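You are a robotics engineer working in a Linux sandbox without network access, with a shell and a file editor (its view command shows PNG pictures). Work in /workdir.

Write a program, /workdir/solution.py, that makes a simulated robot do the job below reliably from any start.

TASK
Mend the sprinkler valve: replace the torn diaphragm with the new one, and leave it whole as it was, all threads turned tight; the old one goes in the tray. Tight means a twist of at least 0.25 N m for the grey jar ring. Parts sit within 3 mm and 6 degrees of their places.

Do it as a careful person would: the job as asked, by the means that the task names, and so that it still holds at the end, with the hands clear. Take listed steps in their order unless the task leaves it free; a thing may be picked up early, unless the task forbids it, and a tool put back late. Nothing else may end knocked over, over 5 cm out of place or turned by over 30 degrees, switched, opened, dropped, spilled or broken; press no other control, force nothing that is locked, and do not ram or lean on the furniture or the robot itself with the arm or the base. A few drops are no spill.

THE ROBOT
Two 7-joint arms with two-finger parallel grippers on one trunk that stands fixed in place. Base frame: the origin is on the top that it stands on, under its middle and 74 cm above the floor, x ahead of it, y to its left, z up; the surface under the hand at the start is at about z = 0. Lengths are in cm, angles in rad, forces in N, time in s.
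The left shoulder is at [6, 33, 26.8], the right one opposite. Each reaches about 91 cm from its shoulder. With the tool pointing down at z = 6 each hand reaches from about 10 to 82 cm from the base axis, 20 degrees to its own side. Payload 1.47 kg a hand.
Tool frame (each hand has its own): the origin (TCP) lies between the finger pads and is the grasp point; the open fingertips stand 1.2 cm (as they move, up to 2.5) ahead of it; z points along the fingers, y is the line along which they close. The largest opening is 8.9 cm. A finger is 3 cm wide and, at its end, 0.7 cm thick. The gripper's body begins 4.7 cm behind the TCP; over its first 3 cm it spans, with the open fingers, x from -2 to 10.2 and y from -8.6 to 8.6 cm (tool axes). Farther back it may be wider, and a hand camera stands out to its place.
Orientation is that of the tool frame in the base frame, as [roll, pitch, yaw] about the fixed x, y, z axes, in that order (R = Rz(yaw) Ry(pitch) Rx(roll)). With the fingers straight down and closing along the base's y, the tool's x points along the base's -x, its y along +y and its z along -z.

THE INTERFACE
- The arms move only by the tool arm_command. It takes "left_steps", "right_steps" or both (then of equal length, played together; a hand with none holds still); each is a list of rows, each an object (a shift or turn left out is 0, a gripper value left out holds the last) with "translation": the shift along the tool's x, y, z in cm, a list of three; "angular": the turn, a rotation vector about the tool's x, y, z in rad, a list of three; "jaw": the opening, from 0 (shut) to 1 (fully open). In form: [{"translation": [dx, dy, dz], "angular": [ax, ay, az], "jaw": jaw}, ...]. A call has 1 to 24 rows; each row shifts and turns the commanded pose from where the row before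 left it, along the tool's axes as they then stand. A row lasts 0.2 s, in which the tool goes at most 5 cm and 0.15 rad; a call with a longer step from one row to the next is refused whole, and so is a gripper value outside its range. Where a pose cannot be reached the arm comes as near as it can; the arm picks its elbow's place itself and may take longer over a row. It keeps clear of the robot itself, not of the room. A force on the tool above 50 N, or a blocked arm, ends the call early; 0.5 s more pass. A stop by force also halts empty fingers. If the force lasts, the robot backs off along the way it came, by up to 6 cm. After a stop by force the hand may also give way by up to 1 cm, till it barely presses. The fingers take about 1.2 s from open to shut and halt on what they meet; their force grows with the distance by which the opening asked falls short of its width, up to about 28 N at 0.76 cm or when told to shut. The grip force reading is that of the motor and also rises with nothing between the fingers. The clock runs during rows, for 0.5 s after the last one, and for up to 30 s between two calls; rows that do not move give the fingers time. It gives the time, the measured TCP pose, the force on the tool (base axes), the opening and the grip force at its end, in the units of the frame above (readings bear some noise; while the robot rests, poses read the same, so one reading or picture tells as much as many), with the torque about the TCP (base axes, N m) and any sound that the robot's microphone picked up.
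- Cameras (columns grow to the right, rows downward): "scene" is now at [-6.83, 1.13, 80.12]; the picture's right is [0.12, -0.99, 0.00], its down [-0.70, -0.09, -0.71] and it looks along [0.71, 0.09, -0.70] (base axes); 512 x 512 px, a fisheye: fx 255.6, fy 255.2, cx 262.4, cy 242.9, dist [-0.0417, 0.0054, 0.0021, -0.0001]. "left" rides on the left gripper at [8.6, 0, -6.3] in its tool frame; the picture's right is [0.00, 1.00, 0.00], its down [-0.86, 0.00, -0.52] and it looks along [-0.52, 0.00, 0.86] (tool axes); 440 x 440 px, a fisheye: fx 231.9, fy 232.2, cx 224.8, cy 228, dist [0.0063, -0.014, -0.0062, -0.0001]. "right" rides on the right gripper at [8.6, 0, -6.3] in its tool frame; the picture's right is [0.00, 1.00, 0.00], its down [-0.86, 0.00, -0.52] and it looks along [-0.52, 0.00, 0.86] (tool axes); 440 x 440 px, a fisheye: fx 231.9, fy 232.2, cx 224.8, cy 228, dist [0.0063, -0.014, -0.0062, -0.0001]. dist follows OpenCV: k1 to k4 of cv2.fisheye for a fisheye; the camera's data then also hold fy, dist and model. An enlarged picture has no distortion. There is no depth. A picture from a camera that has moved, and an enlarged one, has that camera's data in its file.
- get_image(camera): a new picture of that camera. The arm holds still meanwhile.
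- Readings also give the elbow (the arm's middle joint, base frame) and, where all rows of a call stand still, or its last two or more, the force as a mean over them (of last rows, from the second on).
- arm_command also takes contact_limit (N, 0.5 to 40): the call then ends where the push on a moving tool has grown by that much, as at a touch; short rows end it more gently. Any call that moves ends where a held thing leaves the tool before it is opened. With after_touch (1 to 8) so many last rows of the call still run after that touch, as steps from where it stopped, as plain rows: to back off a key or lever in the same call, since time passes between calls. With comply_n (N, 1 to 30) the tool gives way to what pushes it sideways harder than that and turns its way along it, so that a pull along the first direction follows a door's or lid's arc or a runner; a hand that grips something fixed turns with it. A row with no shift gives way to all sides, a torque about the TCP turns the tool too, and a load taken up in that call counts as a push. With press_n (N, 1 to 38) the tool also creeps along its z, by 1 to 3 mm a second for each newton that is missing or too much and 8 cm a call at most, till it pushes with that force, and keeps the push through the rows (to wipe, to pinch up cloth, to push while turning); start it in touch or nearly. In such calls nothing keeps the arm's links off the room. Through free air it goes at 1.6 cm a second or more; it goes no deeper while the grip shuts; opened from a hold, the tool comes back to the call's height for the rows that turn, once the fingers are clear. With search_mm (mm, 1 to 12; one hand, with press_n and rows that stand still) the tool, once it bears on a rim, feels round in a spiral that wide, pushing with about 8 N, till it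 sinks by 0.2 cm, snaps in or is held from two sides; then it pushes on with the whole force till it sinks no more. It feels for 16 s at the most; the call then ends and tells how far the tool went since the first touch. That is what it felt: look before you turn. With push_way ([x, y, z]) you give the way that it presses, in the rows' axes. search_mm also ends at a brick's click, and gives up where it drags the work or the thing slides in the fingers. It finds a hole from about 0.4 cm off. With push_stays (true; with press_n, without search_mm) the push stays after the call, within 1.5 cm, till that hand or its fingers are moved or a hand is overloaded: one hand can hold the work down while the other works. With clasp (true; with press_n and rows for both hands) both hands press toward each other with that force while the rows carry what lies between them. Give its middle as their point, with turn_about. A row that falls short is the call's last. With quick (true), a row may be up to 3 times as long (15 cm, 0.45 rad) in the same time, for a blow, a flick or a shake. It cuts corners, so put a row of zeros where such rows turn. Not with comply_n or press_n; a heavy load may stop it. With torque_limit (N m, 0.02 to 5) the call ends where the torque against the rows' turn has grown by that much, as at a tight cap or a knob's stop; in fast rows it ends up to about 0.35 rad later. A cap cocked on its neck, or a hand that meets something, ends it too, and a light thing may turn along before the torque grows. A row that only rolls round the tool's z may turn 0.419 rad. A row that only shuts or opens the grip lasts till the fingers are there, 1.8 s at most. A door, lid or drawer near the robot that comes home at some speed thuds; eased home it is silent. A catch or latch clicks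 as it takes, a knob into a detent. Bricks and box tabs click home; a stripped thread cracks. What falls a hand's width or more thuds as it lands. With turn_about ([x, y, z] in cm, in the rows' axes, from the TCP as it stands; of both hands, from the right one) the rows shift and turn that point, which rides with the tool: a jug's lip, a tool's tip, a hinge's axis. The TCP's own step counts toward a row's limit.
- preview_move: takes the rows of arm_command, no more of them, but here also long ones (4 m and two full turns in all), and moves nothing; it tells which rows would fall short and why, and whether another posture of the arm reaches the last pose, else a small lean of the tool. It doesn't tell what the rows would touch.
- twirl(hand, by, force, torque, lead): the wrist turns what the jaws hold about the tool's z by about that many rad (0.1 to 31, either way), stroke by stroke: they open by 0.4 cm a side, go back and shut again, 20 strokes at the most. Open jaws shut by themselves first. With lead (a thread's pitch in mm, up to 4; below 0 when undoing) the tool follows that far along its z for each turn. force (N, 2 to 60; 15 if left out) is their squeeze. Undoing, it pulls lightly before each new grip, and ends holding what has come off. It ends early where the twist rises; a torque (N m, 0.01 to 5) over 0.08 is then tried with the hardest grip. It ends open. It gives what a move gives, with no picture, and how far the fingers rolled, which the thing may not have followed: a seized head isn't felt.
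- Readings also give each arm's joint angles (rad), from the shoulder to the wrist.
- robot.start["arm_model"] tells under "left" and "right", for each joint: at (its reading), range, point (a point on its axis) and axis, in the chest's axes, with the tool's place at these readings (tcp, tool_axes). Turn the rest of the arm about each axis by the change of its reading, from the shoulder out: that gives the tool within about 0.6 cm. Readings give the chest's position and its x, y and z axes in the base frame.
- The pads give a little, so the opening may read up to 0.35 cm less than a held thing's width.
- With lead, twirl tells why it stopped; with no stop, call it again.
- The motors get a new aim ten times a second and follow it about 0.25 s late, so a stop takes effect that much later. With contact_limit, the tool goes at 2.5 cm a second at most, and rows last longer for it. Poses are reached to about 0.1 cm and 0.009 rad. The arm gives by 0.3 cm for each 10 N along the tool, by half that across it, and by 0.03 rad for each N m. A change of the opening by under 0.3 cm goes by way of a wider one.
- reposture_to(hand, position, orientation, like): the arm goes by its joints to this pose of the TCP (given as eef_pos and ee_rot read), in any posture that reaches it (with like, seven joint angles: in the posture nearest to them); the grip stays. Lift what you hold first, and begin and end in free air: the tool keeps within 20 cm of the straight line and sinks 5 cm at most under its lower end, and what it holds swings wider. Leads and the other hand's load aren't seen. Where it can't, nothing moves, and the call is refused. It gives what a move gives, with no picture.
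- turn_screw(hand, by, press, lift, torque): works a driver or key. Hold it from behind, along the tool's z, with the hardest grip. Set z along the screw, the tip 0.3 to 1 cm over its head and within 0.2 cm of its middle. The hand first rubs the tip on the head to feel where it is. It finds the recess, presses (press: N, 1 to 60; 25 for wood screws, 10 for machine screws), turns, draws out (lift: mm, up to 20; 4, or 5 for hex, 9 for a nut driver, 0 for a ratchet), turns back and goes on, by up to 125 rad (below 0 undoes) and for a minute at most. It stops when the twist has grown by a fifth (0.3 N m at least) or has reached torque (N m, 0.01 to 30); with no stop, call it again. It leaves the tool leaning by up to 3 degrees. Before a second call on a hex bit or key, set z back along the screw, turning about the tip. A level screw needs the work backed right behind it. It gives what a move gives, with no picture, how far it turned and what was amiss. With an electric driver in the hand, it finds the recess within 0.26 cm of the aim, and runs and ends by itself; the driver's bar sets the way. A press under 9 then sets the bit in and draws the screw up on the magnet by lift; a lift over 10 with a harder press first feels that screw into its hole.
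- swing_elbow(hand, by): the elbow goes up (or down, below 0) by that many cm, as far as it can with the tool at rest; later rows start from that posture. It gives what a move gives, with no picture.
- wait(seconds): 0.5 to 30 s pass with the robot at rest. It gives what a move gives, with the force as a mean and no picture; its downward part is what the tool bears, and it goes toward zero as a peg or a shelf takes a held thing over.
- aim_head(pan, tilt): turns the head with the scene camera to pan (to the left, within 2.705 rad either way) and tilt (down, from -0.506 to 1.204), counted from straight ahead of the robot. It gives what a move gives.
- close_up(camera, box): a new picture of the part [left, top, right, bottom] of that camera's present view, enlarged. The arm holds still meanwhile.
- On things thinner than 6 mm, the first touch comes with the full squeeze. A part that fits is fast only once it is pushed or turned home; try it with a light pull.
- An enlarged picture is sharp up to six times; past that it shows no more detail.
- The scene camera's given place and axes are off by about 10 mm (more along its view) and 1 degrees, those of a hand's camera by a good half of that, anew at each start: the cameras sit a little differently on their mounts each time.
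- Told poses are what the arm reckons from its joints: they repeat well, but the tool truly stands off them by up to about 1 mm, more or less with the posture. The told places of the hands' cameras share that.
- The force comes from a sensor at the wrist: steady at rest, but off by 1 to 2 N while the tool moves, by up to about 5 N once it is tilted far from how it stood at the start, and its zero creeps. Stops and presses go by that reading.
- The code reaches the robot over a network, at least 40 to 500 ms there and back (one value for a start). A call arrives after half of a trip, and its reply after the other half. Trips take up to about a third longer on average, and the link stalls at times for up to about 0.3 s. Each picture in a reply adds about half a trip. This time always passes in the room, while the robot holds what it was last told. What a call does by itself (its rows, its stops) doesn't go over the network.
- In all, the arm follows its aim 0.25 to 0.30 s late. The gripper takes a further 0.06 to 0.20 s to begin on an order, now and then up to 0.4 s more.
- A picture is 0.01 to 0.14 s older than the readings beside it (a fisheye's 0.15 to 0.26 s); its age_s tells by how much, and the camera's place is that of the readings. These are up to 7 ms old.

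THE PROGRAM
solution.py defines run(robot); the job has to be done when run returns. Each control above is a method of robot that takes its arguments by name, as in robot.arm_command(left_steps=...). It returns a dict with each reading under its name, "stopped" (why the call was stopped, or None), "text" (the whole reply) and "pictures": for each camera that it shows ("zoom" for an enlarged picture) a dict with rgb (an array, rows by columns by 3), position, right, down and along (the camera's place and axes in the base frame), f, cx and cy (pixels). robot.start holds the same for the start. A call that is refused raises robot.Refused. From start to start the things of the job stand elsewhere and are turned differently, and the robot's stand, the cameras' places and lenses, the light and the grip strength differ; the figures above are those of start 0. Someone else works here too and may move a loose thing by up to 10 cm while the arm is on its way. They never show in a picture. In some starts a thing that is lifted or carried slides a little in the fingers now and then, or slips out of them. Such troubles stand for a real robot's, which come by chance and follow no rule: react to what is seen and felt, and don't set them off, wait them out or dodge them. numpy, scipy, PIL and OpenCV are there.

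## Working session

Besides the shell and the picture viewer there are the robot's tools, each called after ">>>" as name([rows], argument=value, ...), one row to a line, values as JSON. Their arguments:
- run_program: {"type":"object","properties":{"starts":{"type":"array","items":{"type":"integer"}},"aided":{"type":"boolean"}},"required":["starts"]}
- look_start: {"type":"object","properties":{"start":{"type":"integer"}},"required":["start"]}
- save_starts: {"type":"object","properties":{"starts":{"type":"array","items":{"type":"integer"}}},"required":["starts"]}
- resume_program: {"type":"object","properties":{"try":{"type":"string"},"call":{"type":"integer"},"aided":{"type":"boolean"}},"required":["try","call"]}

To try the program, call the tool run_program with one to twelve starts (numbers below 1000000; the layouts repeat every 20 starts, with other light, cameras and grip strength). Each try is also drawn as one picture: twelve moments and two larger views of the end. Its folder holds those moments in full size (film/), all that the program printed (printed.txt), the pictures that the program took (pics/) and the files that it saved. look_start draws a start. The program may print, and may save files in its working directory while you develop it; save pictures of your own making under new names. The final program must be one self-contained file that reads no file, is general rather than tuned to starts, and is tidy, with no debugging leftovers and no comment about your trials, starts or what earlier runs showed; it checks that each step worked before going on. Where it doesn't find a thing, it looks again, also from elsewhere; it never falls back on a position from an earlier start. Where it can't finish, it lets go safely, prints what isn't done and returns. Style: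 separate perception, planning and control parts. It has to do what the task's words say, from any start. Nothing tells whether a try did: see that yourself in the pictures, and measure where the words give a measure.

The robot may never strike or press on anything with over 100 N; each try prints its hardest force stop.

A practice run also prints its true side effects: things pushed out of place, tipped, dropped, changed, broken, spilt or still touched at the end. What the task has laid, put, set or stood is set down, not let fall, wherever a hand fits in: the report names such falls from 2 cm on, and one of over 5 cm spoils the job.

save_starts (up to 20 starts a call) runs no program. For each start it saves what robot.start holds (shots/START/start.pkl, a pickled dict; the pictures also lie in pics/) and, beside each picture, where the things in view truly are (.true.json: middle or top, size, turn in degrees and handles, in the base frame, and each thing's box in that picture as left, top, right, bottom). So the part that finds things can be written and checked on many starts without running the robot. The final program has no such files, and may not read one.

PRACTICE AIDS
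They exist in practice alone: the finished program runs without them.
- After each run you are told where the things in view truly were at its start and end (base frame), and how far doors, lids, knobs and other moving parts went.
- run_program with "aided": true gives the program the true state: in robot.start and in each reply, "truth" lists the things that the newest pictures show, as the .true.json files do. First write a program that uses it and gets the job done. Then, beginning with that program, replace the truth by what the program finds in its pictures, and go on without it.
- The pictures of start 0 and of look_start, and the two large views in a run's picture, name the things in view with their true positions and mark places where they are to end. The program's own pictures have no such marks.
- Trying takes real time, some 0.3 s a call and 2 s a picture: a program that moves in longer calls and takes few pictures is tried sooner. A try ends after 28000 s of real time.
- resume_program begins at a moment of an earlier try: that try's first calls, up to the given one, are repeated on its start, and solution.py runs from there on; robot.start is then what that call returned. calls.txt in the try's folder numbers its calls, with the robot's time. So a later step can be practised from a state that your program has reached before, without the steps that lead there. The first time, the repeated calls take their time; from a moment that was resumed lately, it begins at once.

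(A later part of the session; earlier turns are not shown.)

>>> run_program(starts=[1,5,7,15,16,17,18,19,2,8,13,14], aided=true)

```text
start 1: the program ran to its end; ended at 664 s after 372 calls; force stops 0; side effects: none; picture: runs/030_start1/film.png
truly, at the start (base frame, cm): new diaphragm middle [12.1, -5.1, 1.6], turned -21.0 degrees; green valve bonnet middle [32.5, 11.0, 11.1], turned -90.0 degrees; grey jar ring middle [32.5, 11.0, 8.7], turned -90.0 degrees; scrap tray top [34.1, -15.8, 0.4], turned 171.0 degrees; valve leaflet middle [51.7, 12.8, 13.3], turned -93.0 degrees; tray middle [34.1, -15.8, 1.2], turned 171.0 degrees; orange grommet middle [38.0, -25.0, 1.9], turned -90.0 degrees; saddle washer middle [32.5, -25.0, 1.7], turned -90.0 degrees; washer board middle [32.5, -25.0, 0.8], turned -90.0 degrees; saddle washer middle [27.0, -25.0, 1.7], turned -90.0 degrees; saddle bolt middle [38.5, -32.5, 1.5], turned -90.0 degrees; lower saddle half middle [27.5, -34.5, 1.0], turned -90.0 degrees
truly, at the end (base frame, cm): new diaphragm middle [32.5, 11.0, 8.7], turned 20.0 degrees; green valve bonnet middle [32.5, 10.9, 11.1], turned -90.0 degrees; grey jar ring middle [32.5, 11.0, 8.7], turned 93.0 degrees; torn diaphragm middle [34.2, -15.7, 2.0], turned -139.0 degrees; scrap tray top [34.1, -15.8, 0.4], turned 171.0 degrees; drilled pipe middle [42.6, -54.0, 2.5], turned -90.0 degrees; saddle leaflet middle [60.9, -54.0, 13.3], turned -90.0 degrees; pipe rest middle [42.5, -54.0, 1.1], turned -90.0 degrees; saddle bolt middle [38.5, -38.0, 1.5], turned -90.0 degrees; saddle bolt middle [38.5, -32.5, 1.5], turned -90.0 degrees; saddle outlet middle [27.5, -73.0, 2.2], turned -90.0 degrees; lower saddle half middle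 [27.5, -34.5, 1.0], turned -90.0 degrees
The valve is mended and the torn diaphragm is in the tray.

start 5: the program ran to its end; ended at 494 s after 341 calls; force stops 0; side effects: none; picture: runs/030_start5/film.png
truly, at the start (base frame, cm): new diaphragm middle [39.7, 10.6, 1.6], turned 137.0 degrees; green valve bonnet middle [32.5, 21.0, 11.1], turned -90.0 degrees; grey jar ring middle [32.5, 21.0, 8.7], turned -90.0 degrees; scrap tray top [19.6, -2.8, 0.4], turned 130.0 degrees; valve leaflet middle [55.8, 17.5, 13.3], turned -96.0 degrees; orange grommet middle [38.0, -15.0, 1.9], turned -90.0 degrees; saddle washer middle [32.5, -15.0, 1.7], turned -90.0 degrees; washer board middle [32.5, -15.0, 0.8], turned -90.0 degrees; saddle bolt middle [38.5, -22.5, 1.5], turned -90.0 degrees; saddle washer middle [27.0, -15.0, 1.7], turned -90.0 degrees; tray middle [19.6, -2.8, 1.2], turned 130.0 degrees
truly, at the end (base frame, cm): new diaphragm middle [32.5, 21.1, 8.7], turned 175.0 degrees; valve spring middle [41.0, 17.4, 0.9], turned 15.0 degrees; green valve bonnet middle [21.0, 11.8, 2.9], turned -120.0 degrees; grey jar ring middle [33.7, 0.5, 1.0], turned -75.0 degrees; torn diaphragm middle [19.6, -2.6, 2.0], turned 168.0 degrees; scrap tray top [19.6, -2.8, 0.4], turned 130.0 degrees; drilled pipe middle [42.6, -44.0, 2.5], turned -90.0 degrees; saddle leaflet middle [60.9, -44.0, 13.3], turned -90.0 degrees; pipe rest middle [42.5, -44.0, 1.1], turned -90.0 degrees; saddle outlet middle [27.5, -63.0, 2.2], turned -90.0 degrees; saddle bolt middle [38.5, -28.0, 1.5], turned -90.0 degrees
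take out the torn diaphragm: the spring slipped out of the fingers
put in the spring: the spring could not be picked up
put in the spring: the spring could not be picked up
put in the spring: the spring could not be picked up
put in the spring: the spring could not be picked up
put in the spring: the spring could not be picked up
put in the spring: the spring could not be picked up
Not done: put in the spring; put in the bonnet; put in the jar ring; tighten the ring; check the tray

start 7: the program ran to its end; ended at 517 s after 365 calls; force stops 0; side effects: none; picture: runs/030_start7/film.png
truly, at the start (base frame, cm): new diaphragm middle [24.7, 15.7, 1.6], turned 148.0 degrees; green valve bonnet middle [32.5, 21.0, 11.1], turned -90.0 degrees; grey jar ring middle [32.5, 21.0, 8.7], turned -90.0 degrees; scrap tray top [35.9, -2.9, 0.4], turned 161.0 degrees; tray middle [35.9, -2.9, 1.2], turned 161.0 degrees; orange grommet middle [38.0, -15.0, 1.9], turned -90.0 degrees; saddle washer middle [32.5, -15.0, 1.7], turned -90.0 degrees; washer board middle [32.5, -15.0, 0.8], turned -90.0 degrees; valve leaflet middle [57.3, 25.7, 13.3], turned -95.0 degrees; saddle washer middle [27.0, -15.0, 1.7], turned -90.0 degrees; saddle bolt middle [38.5, -22.5, 1.5], turned -90.0 degrees; lower saddle half middle [27.5, -24.5, 1.0], turned -90.0 degrees; saddle bolt middle [38.5, -28.0, 1.5], turned -90.0 degrees
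truly, at the end (base frame, cm): new diaphragm middle [32.5, 21.0, 8.7], turned 139.0 degrees; green valve bonnet middle [32.5, 21.0, 11.1], turned -91.0 degrees; grey jar ring middle [32.5, 21.0, 8.7], turned -90.0 degrees; torn diaphragm middle [35.8, -2.8, 2.0], turned -162.0 degrees; scrap tray top [35.9, -2.9, 0.4], turned 161.0 degrees; drilled pipe middle [42.6, -44.0, 2.5], turned -90.0 degrees; saddle leaflet middle [60.9, -44.0, 13.3], turned -90.0 degrees; pipe rest middle [42.5, -44.0, 1.1], turned -90.0 degrees; saddle outlet middle [27.5, -63.0, 2.2], turned -90.0 degrees; valve leaflet middle [57.3, 25.7, 13.3], turned -95.0 degrees; saddle bolt middle [38.5, -28.0, 1.5], turned -90.0 degrees
take out the bonnet: the jar ring slipped out of the fingers
The valve is mended and the torn diaphragm is in the tray.

start 15: the program ran to its end; ended at 917 s after 525 calls; force stops 0; side effects: none; picture: runs/030_start15/film.png
truly, at the start (base frame, cm): new diaphragm middle [12.7, -0.7, 1.6], turned 118.0 degrees; green valve bonnet middle [27.5, 11.0, 11.1], turned -90.0 degrees; grey jar ring middle [27.5, 11.0, 8.7], turned -90.0 degrees; scrap tray top [27.3, -7.6, 0.4], turned -164.0 degrees; valve leaflet middle [46.4, 17.6, 13.3], turned -87.0 degrees; tray middle [27.3, -7.6, 1.2], turned -164.0 degrees; orange grommet middle [33.0, -25.0, 1.9], turned -90.0 degrees
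truly, at the end (base frame, cm): new diaphragm middle [27.5, 11.0, 8.7], turned 105.0 degrees; green valve bonnet middle [27.5, 11.0, 11.1], turned -93.0 degrees; grey jar ring middle [27.5, 11.0, 8.7], turned 97.0 degrees; torn diaphragm middle [27.4, -7.6, 2.0], turned -121.0 degrees; scrap tray top [27.3, -7.6, 0.4], turned -164.0 degrees; saddle leaflet middle [55.9, -54.0, 13.3], turned -90.0 degrees; drilled pipe middle [37.6, -54.0, 2.5], turned -90.0 degrees; pipe rest middle [37.5, -54.0, 1.1], turned -90.0 degrees; saddle bolt middle [33.5, -38.0, 1.5], turned -90.0 degrees; saddle bolt middle [33.5, -32.5, 1.5], turned -90.0 degrees; saddle outlet middle [22.5, -73.0, 2.2], turned -90.0 degrees; lower saddle half middle [22.5, -34.5, 1.0], turned -90.0 degrees
take out the bonnet: the jar ring slipped out of the fingers
put in the new diaphragm: the new diaphragm slipped out of the fingers
put in the new diaphragm: the new diaphragm could not be picked up
The valve is mended and the torn diaphragm is in the tray.

start 16: the program ran to its end; ended at 797 s after 628 calls; force stops 0; side effects: none; picture: runs/030_start16/film.png
truly, at the start (base frame, cm): new diaphragm middle [6.9, -12.4, 1.6], turned 36.0 degrees; green valve bonnet middle [22.5, 6.0, 11.1], turned -90.0 degrees; grey jar ring middle [22.5, 6.0, 8.7], turned -90.0 degrees; scrap tray top [27.5, -15.4, 0.4], turned -117.0 degrees; tray middle [27.5, -15.4, 1.2], turned -117.0 degrees; orange grommet middle [28.0, -30.0, 1.9], turned -90.0 degrees; valve leaflet middle [50.3, 0.2, 13.3], turned -95.0 degrees; saddle washer middle [22.5, -30.0, 1.7], turned -90.0 degrees; washer board middle [22.5, -30.0, 0.8], turned -90.0 degrees; saddle bolt middle [28.5,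 -37.5, 1.5], turned -90.0 degrees; saddle washer middle [17.0, -30.0, 1.7], turned -90.0 degrees; saddle bolt middle [28.5, -43.0, 1.5], turned -90.0 degrees; lower saddle half middle [17.5, -39.5, 1.0], turned -90.0 degrees
truly, at the end (base frame, cm): new diaphragm middle [22.5, 6.0, 8.7], turned 43.0 degrees; green valve bonnet middle [22.5, 6.1, 11.1], turned -98.0 degrees; grey jar ring middle [22.5, 6.0, 8.7], turned -26.0 degrees; torn diaphragm middle [27.7, -15.5, 2.0], turned -34.0 degrees; scrap tray top [27.5, -15.4, 0.4], turned -117.0 degrees; saddle leaflet middle [50.9, -59.0, 13.3], turned -90.0 degrees; drilled pipe middle [32.6, -59.0, 2.5], turned -90.0 degrees; pipe rest middle [32.5, -59.0, 1.1], turned -90.0 degrees; saddle bolt middle [28.5, -43.0, 1.5], turned -90.0 degrees; saddle bolt middle [28.5, -37.5, 1.5], turned -90.0 degrees; orange grommet middle [28.0, -30.0, 1.9], turned -90.0 degrees; lower saddle half middle [17.5, -39.5, 1.0], turned -90.0 degrees
put the torn diaphragm in the tray: the torn diaphragm slipped out of the fingers
lift the torn diaphragm off the valve: the torn diaphragm could not be picked up
lift the torn diaphragm off the valve: the torn diaphragm could not be picked up
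put in the new diaphragm: the new diaphragm slipped out of the fingers
put in the new diaphragm: the new diaphragm slipped out of the fingers
put in the spring: the spring was not found
The valve is mended and the torn diaphragm is in the tray.

start 17: the program ran to its end; ended at 330 s after 263 calls; force stops 7, the hardest at 52 N; side effects: none; picture: runs/030_start17/film.png
truly, at the start (base frame, cm): new diaphragm middle [21.4, -8.7, 1.6], turned -7.0 degrees; green valve bonnet middle [32.5, 6.0, 11.1], turned -90.0 degrees; grey jar ring middle [32.5, 6.0, 8.7], turned -90.0 degrees; scrap tray top [38.0, -17.5, 0.4], turned -90.0 degrees; valve leaflet middle [52.3, 11.6, 13.3], turned -90.0 degrees; tray middle [38.0, -17.5, 1.2], turned -90.0 degrees; orange grommet middle [38.0, -30.0, 1.9], turned -90.0 degrees; saddle washer middle [32.5, -30.0, 1.7], turned -90.0 degrees; saddle washer middle [27.0, -30.0, 1.7], turned -90.0 degrees; washer board middle [32.5, -30.0, 0.8], turned -90.0 degrees; saddle bolt middle [38.5, -37.5, 1.5], turned -90.0 degrees; lower saddle half middle [27.5, -39.5, 1.0], turned -90.0 degrees; saddle bolt middle [38.5, -43.0, 1.5], turned -90.0 degrees
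truly, at the end (base frame, cm): new diaphragm middle [21.4, -8.7, 1.6], turned -7.0 degrees; valve spring middle [32.5, 6.0, 9.6], turned -90.0 degrees; green valve bonnet middle [38.9, 13.0, 2.6], turned -118.0 degrees; grey jar ring middle [20.5, 6.1, 1.0], turned 33.0 degrees; torn diaphragm middle [32.5, 6.0, 8.7], turned -90.0 degrees; scrap tray top [38.0, -17.5, 0.4], turned -90.0 degrees; drilled pipe middle [42.6, -59.0, 2.5], turned -90.0 degrees; saddle leaflet middle [60.9, -59.0, 13.3], turned -90.0 degrees; pipe rest middle [42.5, -59.0, 1.1], turned -90.0 degrees; saddle bolt middle [38.5, -43.0, 1.5], turned -90.0 degrees; saddle bolt middle [38.5, -37.5, 1.5], turned -90.0 degrees; lower saddle half middle [27.5, -39.5, 1.0], turned -90.0 degrees; orange grommet middle [38.0, -30.0, 1.9], turned -90.0 degrees; saddle washer middle [32.5, -30.0, 1.7], turned -90.0 degrees; washer board middle [32.5, -30.0, 0.8], turned -90.0 degrees; saddle washer middle [27.0, -30.0, 1.7], turned -90.0 degrees
take out the spring: the bonnet slipped out of the fingers
lift the bonnet off the valve: the left arm was stopped on its way
take out the spring: the left arm was stopped on its way
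take out the spring: the left arm was stopped on its way
take out the spring: the left arm was stopped on its way
take out the spring: the left arm was stopped on its way
take out the spring: the left arm was stopped on its way
the left arm was stopped on its way
Not done: take out the spring; take out the torn diaphragm; put the torn diaphragm in the tray; put in the new diaphragm; put in the spring; put in the bonnet; put in the jar ring; tighten the ring

start 18: the program ran to its end; ended at 649 s after 407 calls; force stops 0; side effects: none; picture: runs/030_start18/film.png
truly, at the start (base frame, cm): new diaphragm middle [11.2, -2.3, 1.6], turned -122.0 degrees; green valve bonnet middle [27.5, 11.0, 11.1], turned -90.0 degrees; grey jar ring middle [27.5, 11.0, 8.7], turned -90.0 degrees; scrap tray top [25.0, -15.1, 0.4], turned 91.0 degrees; valve leaflet middle [47.2, 16.8, 13.3], turned -86.0 degrees; orange grommet middle [33.0, -25.0, 1.9], turned -90.0 degrees; tray middle [25.0, -15.1, 1.2], turned 91.0 degrees; saddle washer middle [27.5, -25.0, 1.7], turned -90.0 degrees; washer board middle [27.5, -25.0, 0.8], turned -90.0 degrees; saddle washer middle [22.0, -25.0, 1.7], turned -90.0 degrees; saddle bolt middle [33.5, -32.5, 1.5], turned -90.0 degrees
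truly, at the end (base frame, cm): new diaphragm middle [27.5, 11.0, 8.7], turned -126.0 degrees; valve spring middle [36.8, 8.5, 0.9], turned 111.0 degrees; green valve bonnet middle [38.1, -13.1, 2.9], turned -99.0 degrees; grey jar ring middle [15.5, 6.9, 1.0], turned 167.0 degrees; torn diaphragm middle [25.1, -15.0, 2.0], turned -40.0 degrees; scrap tray top [25.0, -15.1, 0.4], turned 91.0 degrees; saddle leaflet middle [55.9, -54.0, 13.3], turned -90.0 degrees; drilled pipe middle [37.6, -54.0, 2.5], turned -90.0 degrees; pipe rest middle [37.5, -54.0, 1.1], turned -90.0 degrees; saddle bolt middle [33.5, -38.0, 1.5], turned -90.0 degrees; saddle bolt middle [33.5, -32.5, 1.5], turned -90.0 degrees; saddle outlet middle [22.5, -73.0, 2.2], turned -90.0 degrees; lower saddle half middle [22.5, -34.5, 1.0], turned -90.0 degrees
take out the bonnet: the bonnet caught on the valve
take out the torn diaphragm: the spring slipped out of the fingers
put in the spring: the spring could not be picked up
put in the spring: the spring could not be picked up
put in the spring: the spring could not be picked up
put in the spring: the spring could not be picked up
put in the spring: the spring could not be picked up
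put in the spring: the spring could not be picked up
Not done: put in the spring; put in the bonnet; put in the jar ring; tighten the ring; check the tray

start 19: the program ran to its end; ended at 724 s after 378 calls; force stops 0; side effects: zv worn was dropped, not set down; picture: runs/030_start19/film.png
truly, at the start (base frame, cm): new diaphragm middle [11.7, 3.1, 1.6], turned -30.0 degrees; green valve bonnet middle [27.5, 16.0, 11.1], turned -90.0 degrees; grey jar ring middle [27.5, 16.0, 8.7], turned -90.0 degrees; scrap tray top [33.0, -7.5, 0.4], turned -90.0 degrees; valve leaflet middle [54.7, 15.0, 13.3], turned -98.0 degrees; tray middle [33.0, -7.5, 1.2], turned -90.0 degrees; orange grommet middle [33.0, -20.0, 1.9], turned -90.0 degrees; saddle washer middle [27.5, -20.0, 1.7], turned -90.0 degrees; washer board middle [27.5, -20.0, 0.8], turned -90.0 degrees
truly, at the end (base frame, cm): new diaphragm middle [27.5, 16.0, 8.7], turned -61.0 degrees; green valve bonnet middle [27.5, 15.9, 11.1], turned -93.0 degrees; grey jar ring middle [27.5, 16.0, 8.7], turned 41.0 degrees; torn diaphragm middle [33.3, -7.5, 2.0], turned -71.0 degrees; scrap tray top [33.0, -7.5, 0.4], turned -90.0 degrees; saddle leaflet middle [55.9, -49.0, 13.3], turned -90.0 degrees; drilled pipe middle [37.6, -49.0, 2.5], turned -90.0 degrees; pipe rest middle [37.5, -49.0, 1.1], turned -90.0 degrees; saddle bolt middle [33.5, -33.0, 1.5], turned -90.0 degrees; saddle outlet middle [22.5, -68.0, 2.2], turned -90.0 degrees; saddle bolt middle [33.5, -27.5, 1.5], turned -90.0 degrees
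take out the bonnet: the jar ring slipped out of the fingers
put the torn diaphragm in the tray: the torn diaphragm slipped out of the fingers
The valve is mended and the torn diaphragm is in the tray.

start 2: the program ran to its end; ended at 565 s after 344 calls; force stops 0; side effects: zv worn was dropped, not set down; picture: runs/030_start2/film.png
truly, at the start (base frame, cm): new diaphragm middle [8.5, 6.4, 1.6], turned 159.0 degrees; green valve bonnet middle [27.5, 16.0, 11.1], turned -90.0 degrees; grey jar ring middle [27.5, 16.0, 8.7], turned -90.0 degrees; scrap tray top [17.5, -6.9, 0.4], turned 148.0 degrees; valve leaflet middle [46.4, 21.7, 13.3], turned -80.0 degrees; orange grommet middle [33.0, -20.0, 1.9], turned -90.0 degrees; saddle washer middle [27.5, -20.0, 1.7], turned -90.0 degrees; washer board middle [27.5, -20.0, 0.8], turned -90.0 degrees; tray middle [17.5, -6.9, 1.2], turned 148.0 degrees; saddle bolt middle [33.5, -27.5, 1.5], turned -90.0 degrees; saddle washer middle [22.0, -20.0, 1.7], turned -90.0 degrees
truly, at the end (base frame, cm): new diaphragm middle [8.5, 6.4, 1.6], turned 159.0 degrees; valve spring middle [34.8, 12.0, 1.1], turned 144.0 degrees; green valve bonnet middle [17.0, 7.5, 2.9], turned -119.0 degrees; grey jar ring middle [32.4, -5.0, 1.0], turned -55.0 degrees; torn diaphragm middle [13.2, 16.5, 1.4], turned -155.0 degrees; scrap tray top [17.5, -6.9, 0.4], turned 148.0 degrees; saddle leaflet middle [55.9, -49.0, 13.3], turned -90.0 degrees; drilled pipe middle [37.6, -49.0, 2.5], turned -90.0 degrees; pipe rest middle [37.5, -49.0, 1.1], turned -90.0 degrees; saddle bolt middle [33.5, -33.0, 1.5], turned -90.0 degrees; saddle outlet middle [22.5, -68.0, 2.2], turned -90.0 degrees; valve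 leaflet middle [46.4, 21.7, 13.3], turned -80.0 degrees; saddle bolt middle [33.5, -27.5, 1.5], turned -90.0 degrees
put the torn diaphragm in the tray: the torn diaphragm slipped out of the fingers
lift the torn diaphragm off the valve: the torn diaphragm could not be picked up
lift the torn diaphragm off the valve: the torn diaphragm could not be picked up
lift the torn diaphragm off the valve: the torn diaphragm could not be picked up
lift the torn diaphragm off the valve: the torn diaphragm could not be picked up
lift the torn diaphragm off the valve: the torn diaphragm could not be picked up
lift the torn diaphragm off the valve: the torn diaphragm could not be picked up
Not done: lift the torn diaphragm off the valve; put the torn diaphragm in the tray; put in the new diaphragm; put in the spring; put in the bonnet; put in the jar ring; tighten the ring

start 8: the program ran to its end; ended at 518 s after 367 calls; force stops 0; side effects: none; picture: runs/030_start8/film.png
truly, at the start (base frame, cm): new diaphragm middle [14.8, 2.9, 1.6], turned -62.0 degrees; green valve bonnet middle [22.5, 16.0, 11.1], turned -90.0 degrees; grey jar ring middle [22.5, 16.0, 8.7], turned -90.0 degrees; scrap tray top [12.8, -9.2, 0.4], turned 160.0 degrees; valve leaflet middle [41.6, 25.3, 13.3], turned -76.0 degrees; orange grommet middle [28.0, -20.0, 1.9], turned -90.0 degrees; saddle washer middle [22.5, -20.0, 1.7], turned -90.0 degrees
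truly, at the end (base frame, cm): new diaphragm middle [22.5, 16.0, 8.7], turned -92.0 degrees; green valve bonnet middle [22.5, 16.0, 11.1], turned -90.0 degrees; grey jar ring middle [22.5, 16.0, 8.7], turned -88.0 degrees; torn diaphragm middle [12.9, -9.5, 2.0], turned -154.0 degrees; scrap tray top [12.8, -9.2, 0.4], turned 160.0 degrees; saddle leaflet middle [50.9, -49.0, 13.3], turned -90.0 degrees; drilled pipe middle [32.6, -49.0, 2.5], turned -90.0 degrees; pipe rest middle [32.5, -49.0, 1.1], turned -90.0 degrees; valve leaflet middle [41.6, 25.3, 13.3], turned -76.0 degrees; saddle bolt middle [28.5, -33.0, 1.5], turned -90.0 degrees; saddle outlet middle [17.5, -68.0, 2.2], turned -90.0 degrees
The valve is mended and the torn diaphragm is in the tray.

start 13: the program ran to its end; ended at 605 s after 427 calls; force stops 0; side effects: none; picture: runs/030_start13/film.png
truly, at the start (base frame, cm): new diaphragm middle [24.1, -4.0, 1.6], turned -27.0 degrees; green valve bonnet middle [32.5, 6.0, 11.1], turned -90.0 degrees; grey jar ring middle [32.5, 6.0, 8.7], turned -90.0 degrees; scrap tray top [38.0, -17.5, 0.4], turned -90.0 degrees; tray middle [38.0, -17.5, 1.2], turned -90.0 degrees; valve leaflet middle [59.0, -2.0, 13.3], turned -81.0 degrees; orange grommet middle [38.0, -30.0, 1.9], turned -90.0 degrees; saddle washer middle [32.5, -30.0, 1.7], turned -90.0 degrees; washer board middle [32.5, -30.0, 0.8], turned -90.0 degrees; saddle washer middle [27.0, -30.0, 1.7], turned -90.0 degrees; saddle bolt middle [38.5, -37.5, 1.5], turned -90.0 degrees; lower saddle half middle [27.5, -39.5, 1.0], turned -90.0 degrees; saddle bolt middle [38.5, -43.0, 1.5], turned -90.0 degrees
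truly, at the end (base frame, cm): new diaphragm middle [32.5, 6.0, 8.7], turned 15.0 degrees; green valve bonnet middle [32.5, 6.0, 11.1], turned -89.0 degrees; grey jar ring middle [32.5, 6.0, 8.7], turned 98.0 degrees; torn diaphragm middle [38.0, -17.9, 2.0], turned -60.0 degrees; scrap tray top [38.0, -17.5, 0.4], turned -90.0 degrees; drilled pipe middle [42.6, -59.0, 2.5], turned -90.0 degrees; saddle leaflet middle [60.9, -59.0, 13.3], turned -90.0 degrees; pipe rest middle [42.5, -59.0, 1.1], turned -90.0 degrees; saddle bolt middle [38.5, -43.0, 1.5], turned -90.0 degrees; saddle bolt middle [38.5, -37.5, 1.5], turned -90.0 degrees; lower saddle half middle [27.5, -39.5, 1.0], turned -90.0 degrees; orange grommet middle [38.0, -30.0, 1.9], turned -90.0 degrees; saddle washer middle [32.5, -30.0, 1.7], turned -90.0 degrees; washer board middle [32.5, -30.0, 0.8], turned -90.0 degrees; saddle washer middle [27.0, -30.0, 1.7], turned -90.0 degrees; saddle outlet middle [27.5, -78.0, 2.2], turned -90.0 degrees
take out the torn diaphragm: the spring slipped out of the fingers
The valve is mended and the torn diaphragm is in the tray.

start 14: the program ran to its end; ended at 567 s after 398 calls; force stops 0; side effects: none; picture: runs/030_start14/film.png
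truly, at the start (base frame, cm): new diaphragm middle [20.6, 5.8, 1.6], turned 32.0 degrees; green valve bonnet middle [27.5, 11.0, 11.1], turned -90.0 degrees; grey jar ring middle [27.5, 11.0, 8.7], turned -90.0 degrees; scrap tray top [33.0, -12.5, 0.4], turned -90.0 degrees; valve leaflet middle [48.8, 18.0, 13.3], turned -95.0 degrees; tray middle [33.0, -12.5, 1.2], turned -90.0 degrees; orange grommet middle [33.0, -25.0, 1.9], turned -90.0 degrees
truly, at the end (base frame, cm): new diaphragm middle [27.5, 11.0, 8.7], turned 163.0 degrees; green valve bonnet middle [27.5, 11.0, 11.1], turned 155.0 degrees; grey jar ring middle [27.5, 11.0, 8.7], turned -16.0 degrees; torn diaphragm middle [32.6, -12.6, 2.0], turned -46.0 degrees; scrap tray top [33.0, -12.5, 0.4], turned -90.0 degrees; saddle leaflet middle [55.9, -54.0, 13.3], turned -90.0 degrees; drilled pipe middle [37.6, -54.0, 2.5], turned -90.0 degrees; pipe rest middle [37.5, -54.0, 1.1], turned -90.0 degrees; saddle bolt middle [33.5, -38.0, 1.5], turned -90.0 degrees; saddle bolt middle [33.5, -32.5, 1.5], turned -90.0 degrees; saddle outlet middle [22.5, -73.0, 2.2], turned -90.0 degrees; lower saddle half middle [22.5, -34.5, 1.0], turned -90.0 degrees
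take out the bonnet: the jar ring slipped out of the fingers
The valve is mended and the torn diaphragm is in the tray.
```

```bash
cd /workdir && cp -r src dev/src_v4 && ls runs | tail -15 && wc -l src/*.py && cat dev/build.sh dev/lg.sh
```

```text
029_start17
029_start5
029_start7
030_start1
030_start13
030_start14
030_start15
030_start16
030_start17
030_start18
030_start19
030_start2
030_start5
030_start7
030_start8
  290 src/a_models.py
  372 src/b_perception.py
  313 src/c_planning.py
  202 src/d_control.py
  553 src/e_job.py
  131 src/z_debug.py
 1861 total
#!/bin/sh
cd /workdir; if [ "$1" = final ]; then cat src/[a-y]_*.py > solution.py; else cat src/[a-z]_*.py | sed "s/^#CFG/CFG = dict($1)/" > solution.py; fi; python -m py_compile solution.py; wc -l solution.py
#!/bin/sh
# lg.sh RUN from to : log without previews and failed examines
grep -v preview /workdir/runs/$1/log.txt | sed 's/np.float64//g; s/  */ /g; s/the force on the tool changed by as muc/TOUCH/; s/{.contact_limit.: /{/' | awk '/examine/{ if (last=="ex") {n++; keep=$0; next} else {last="ex"; print; next} } { if (n>0) {print "   ...", n-1, "more"; print keep}; n=0; last=""; print }' | sed -n "${2:-1},${3:-999}p" | cut -c1-${4:-175}
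```

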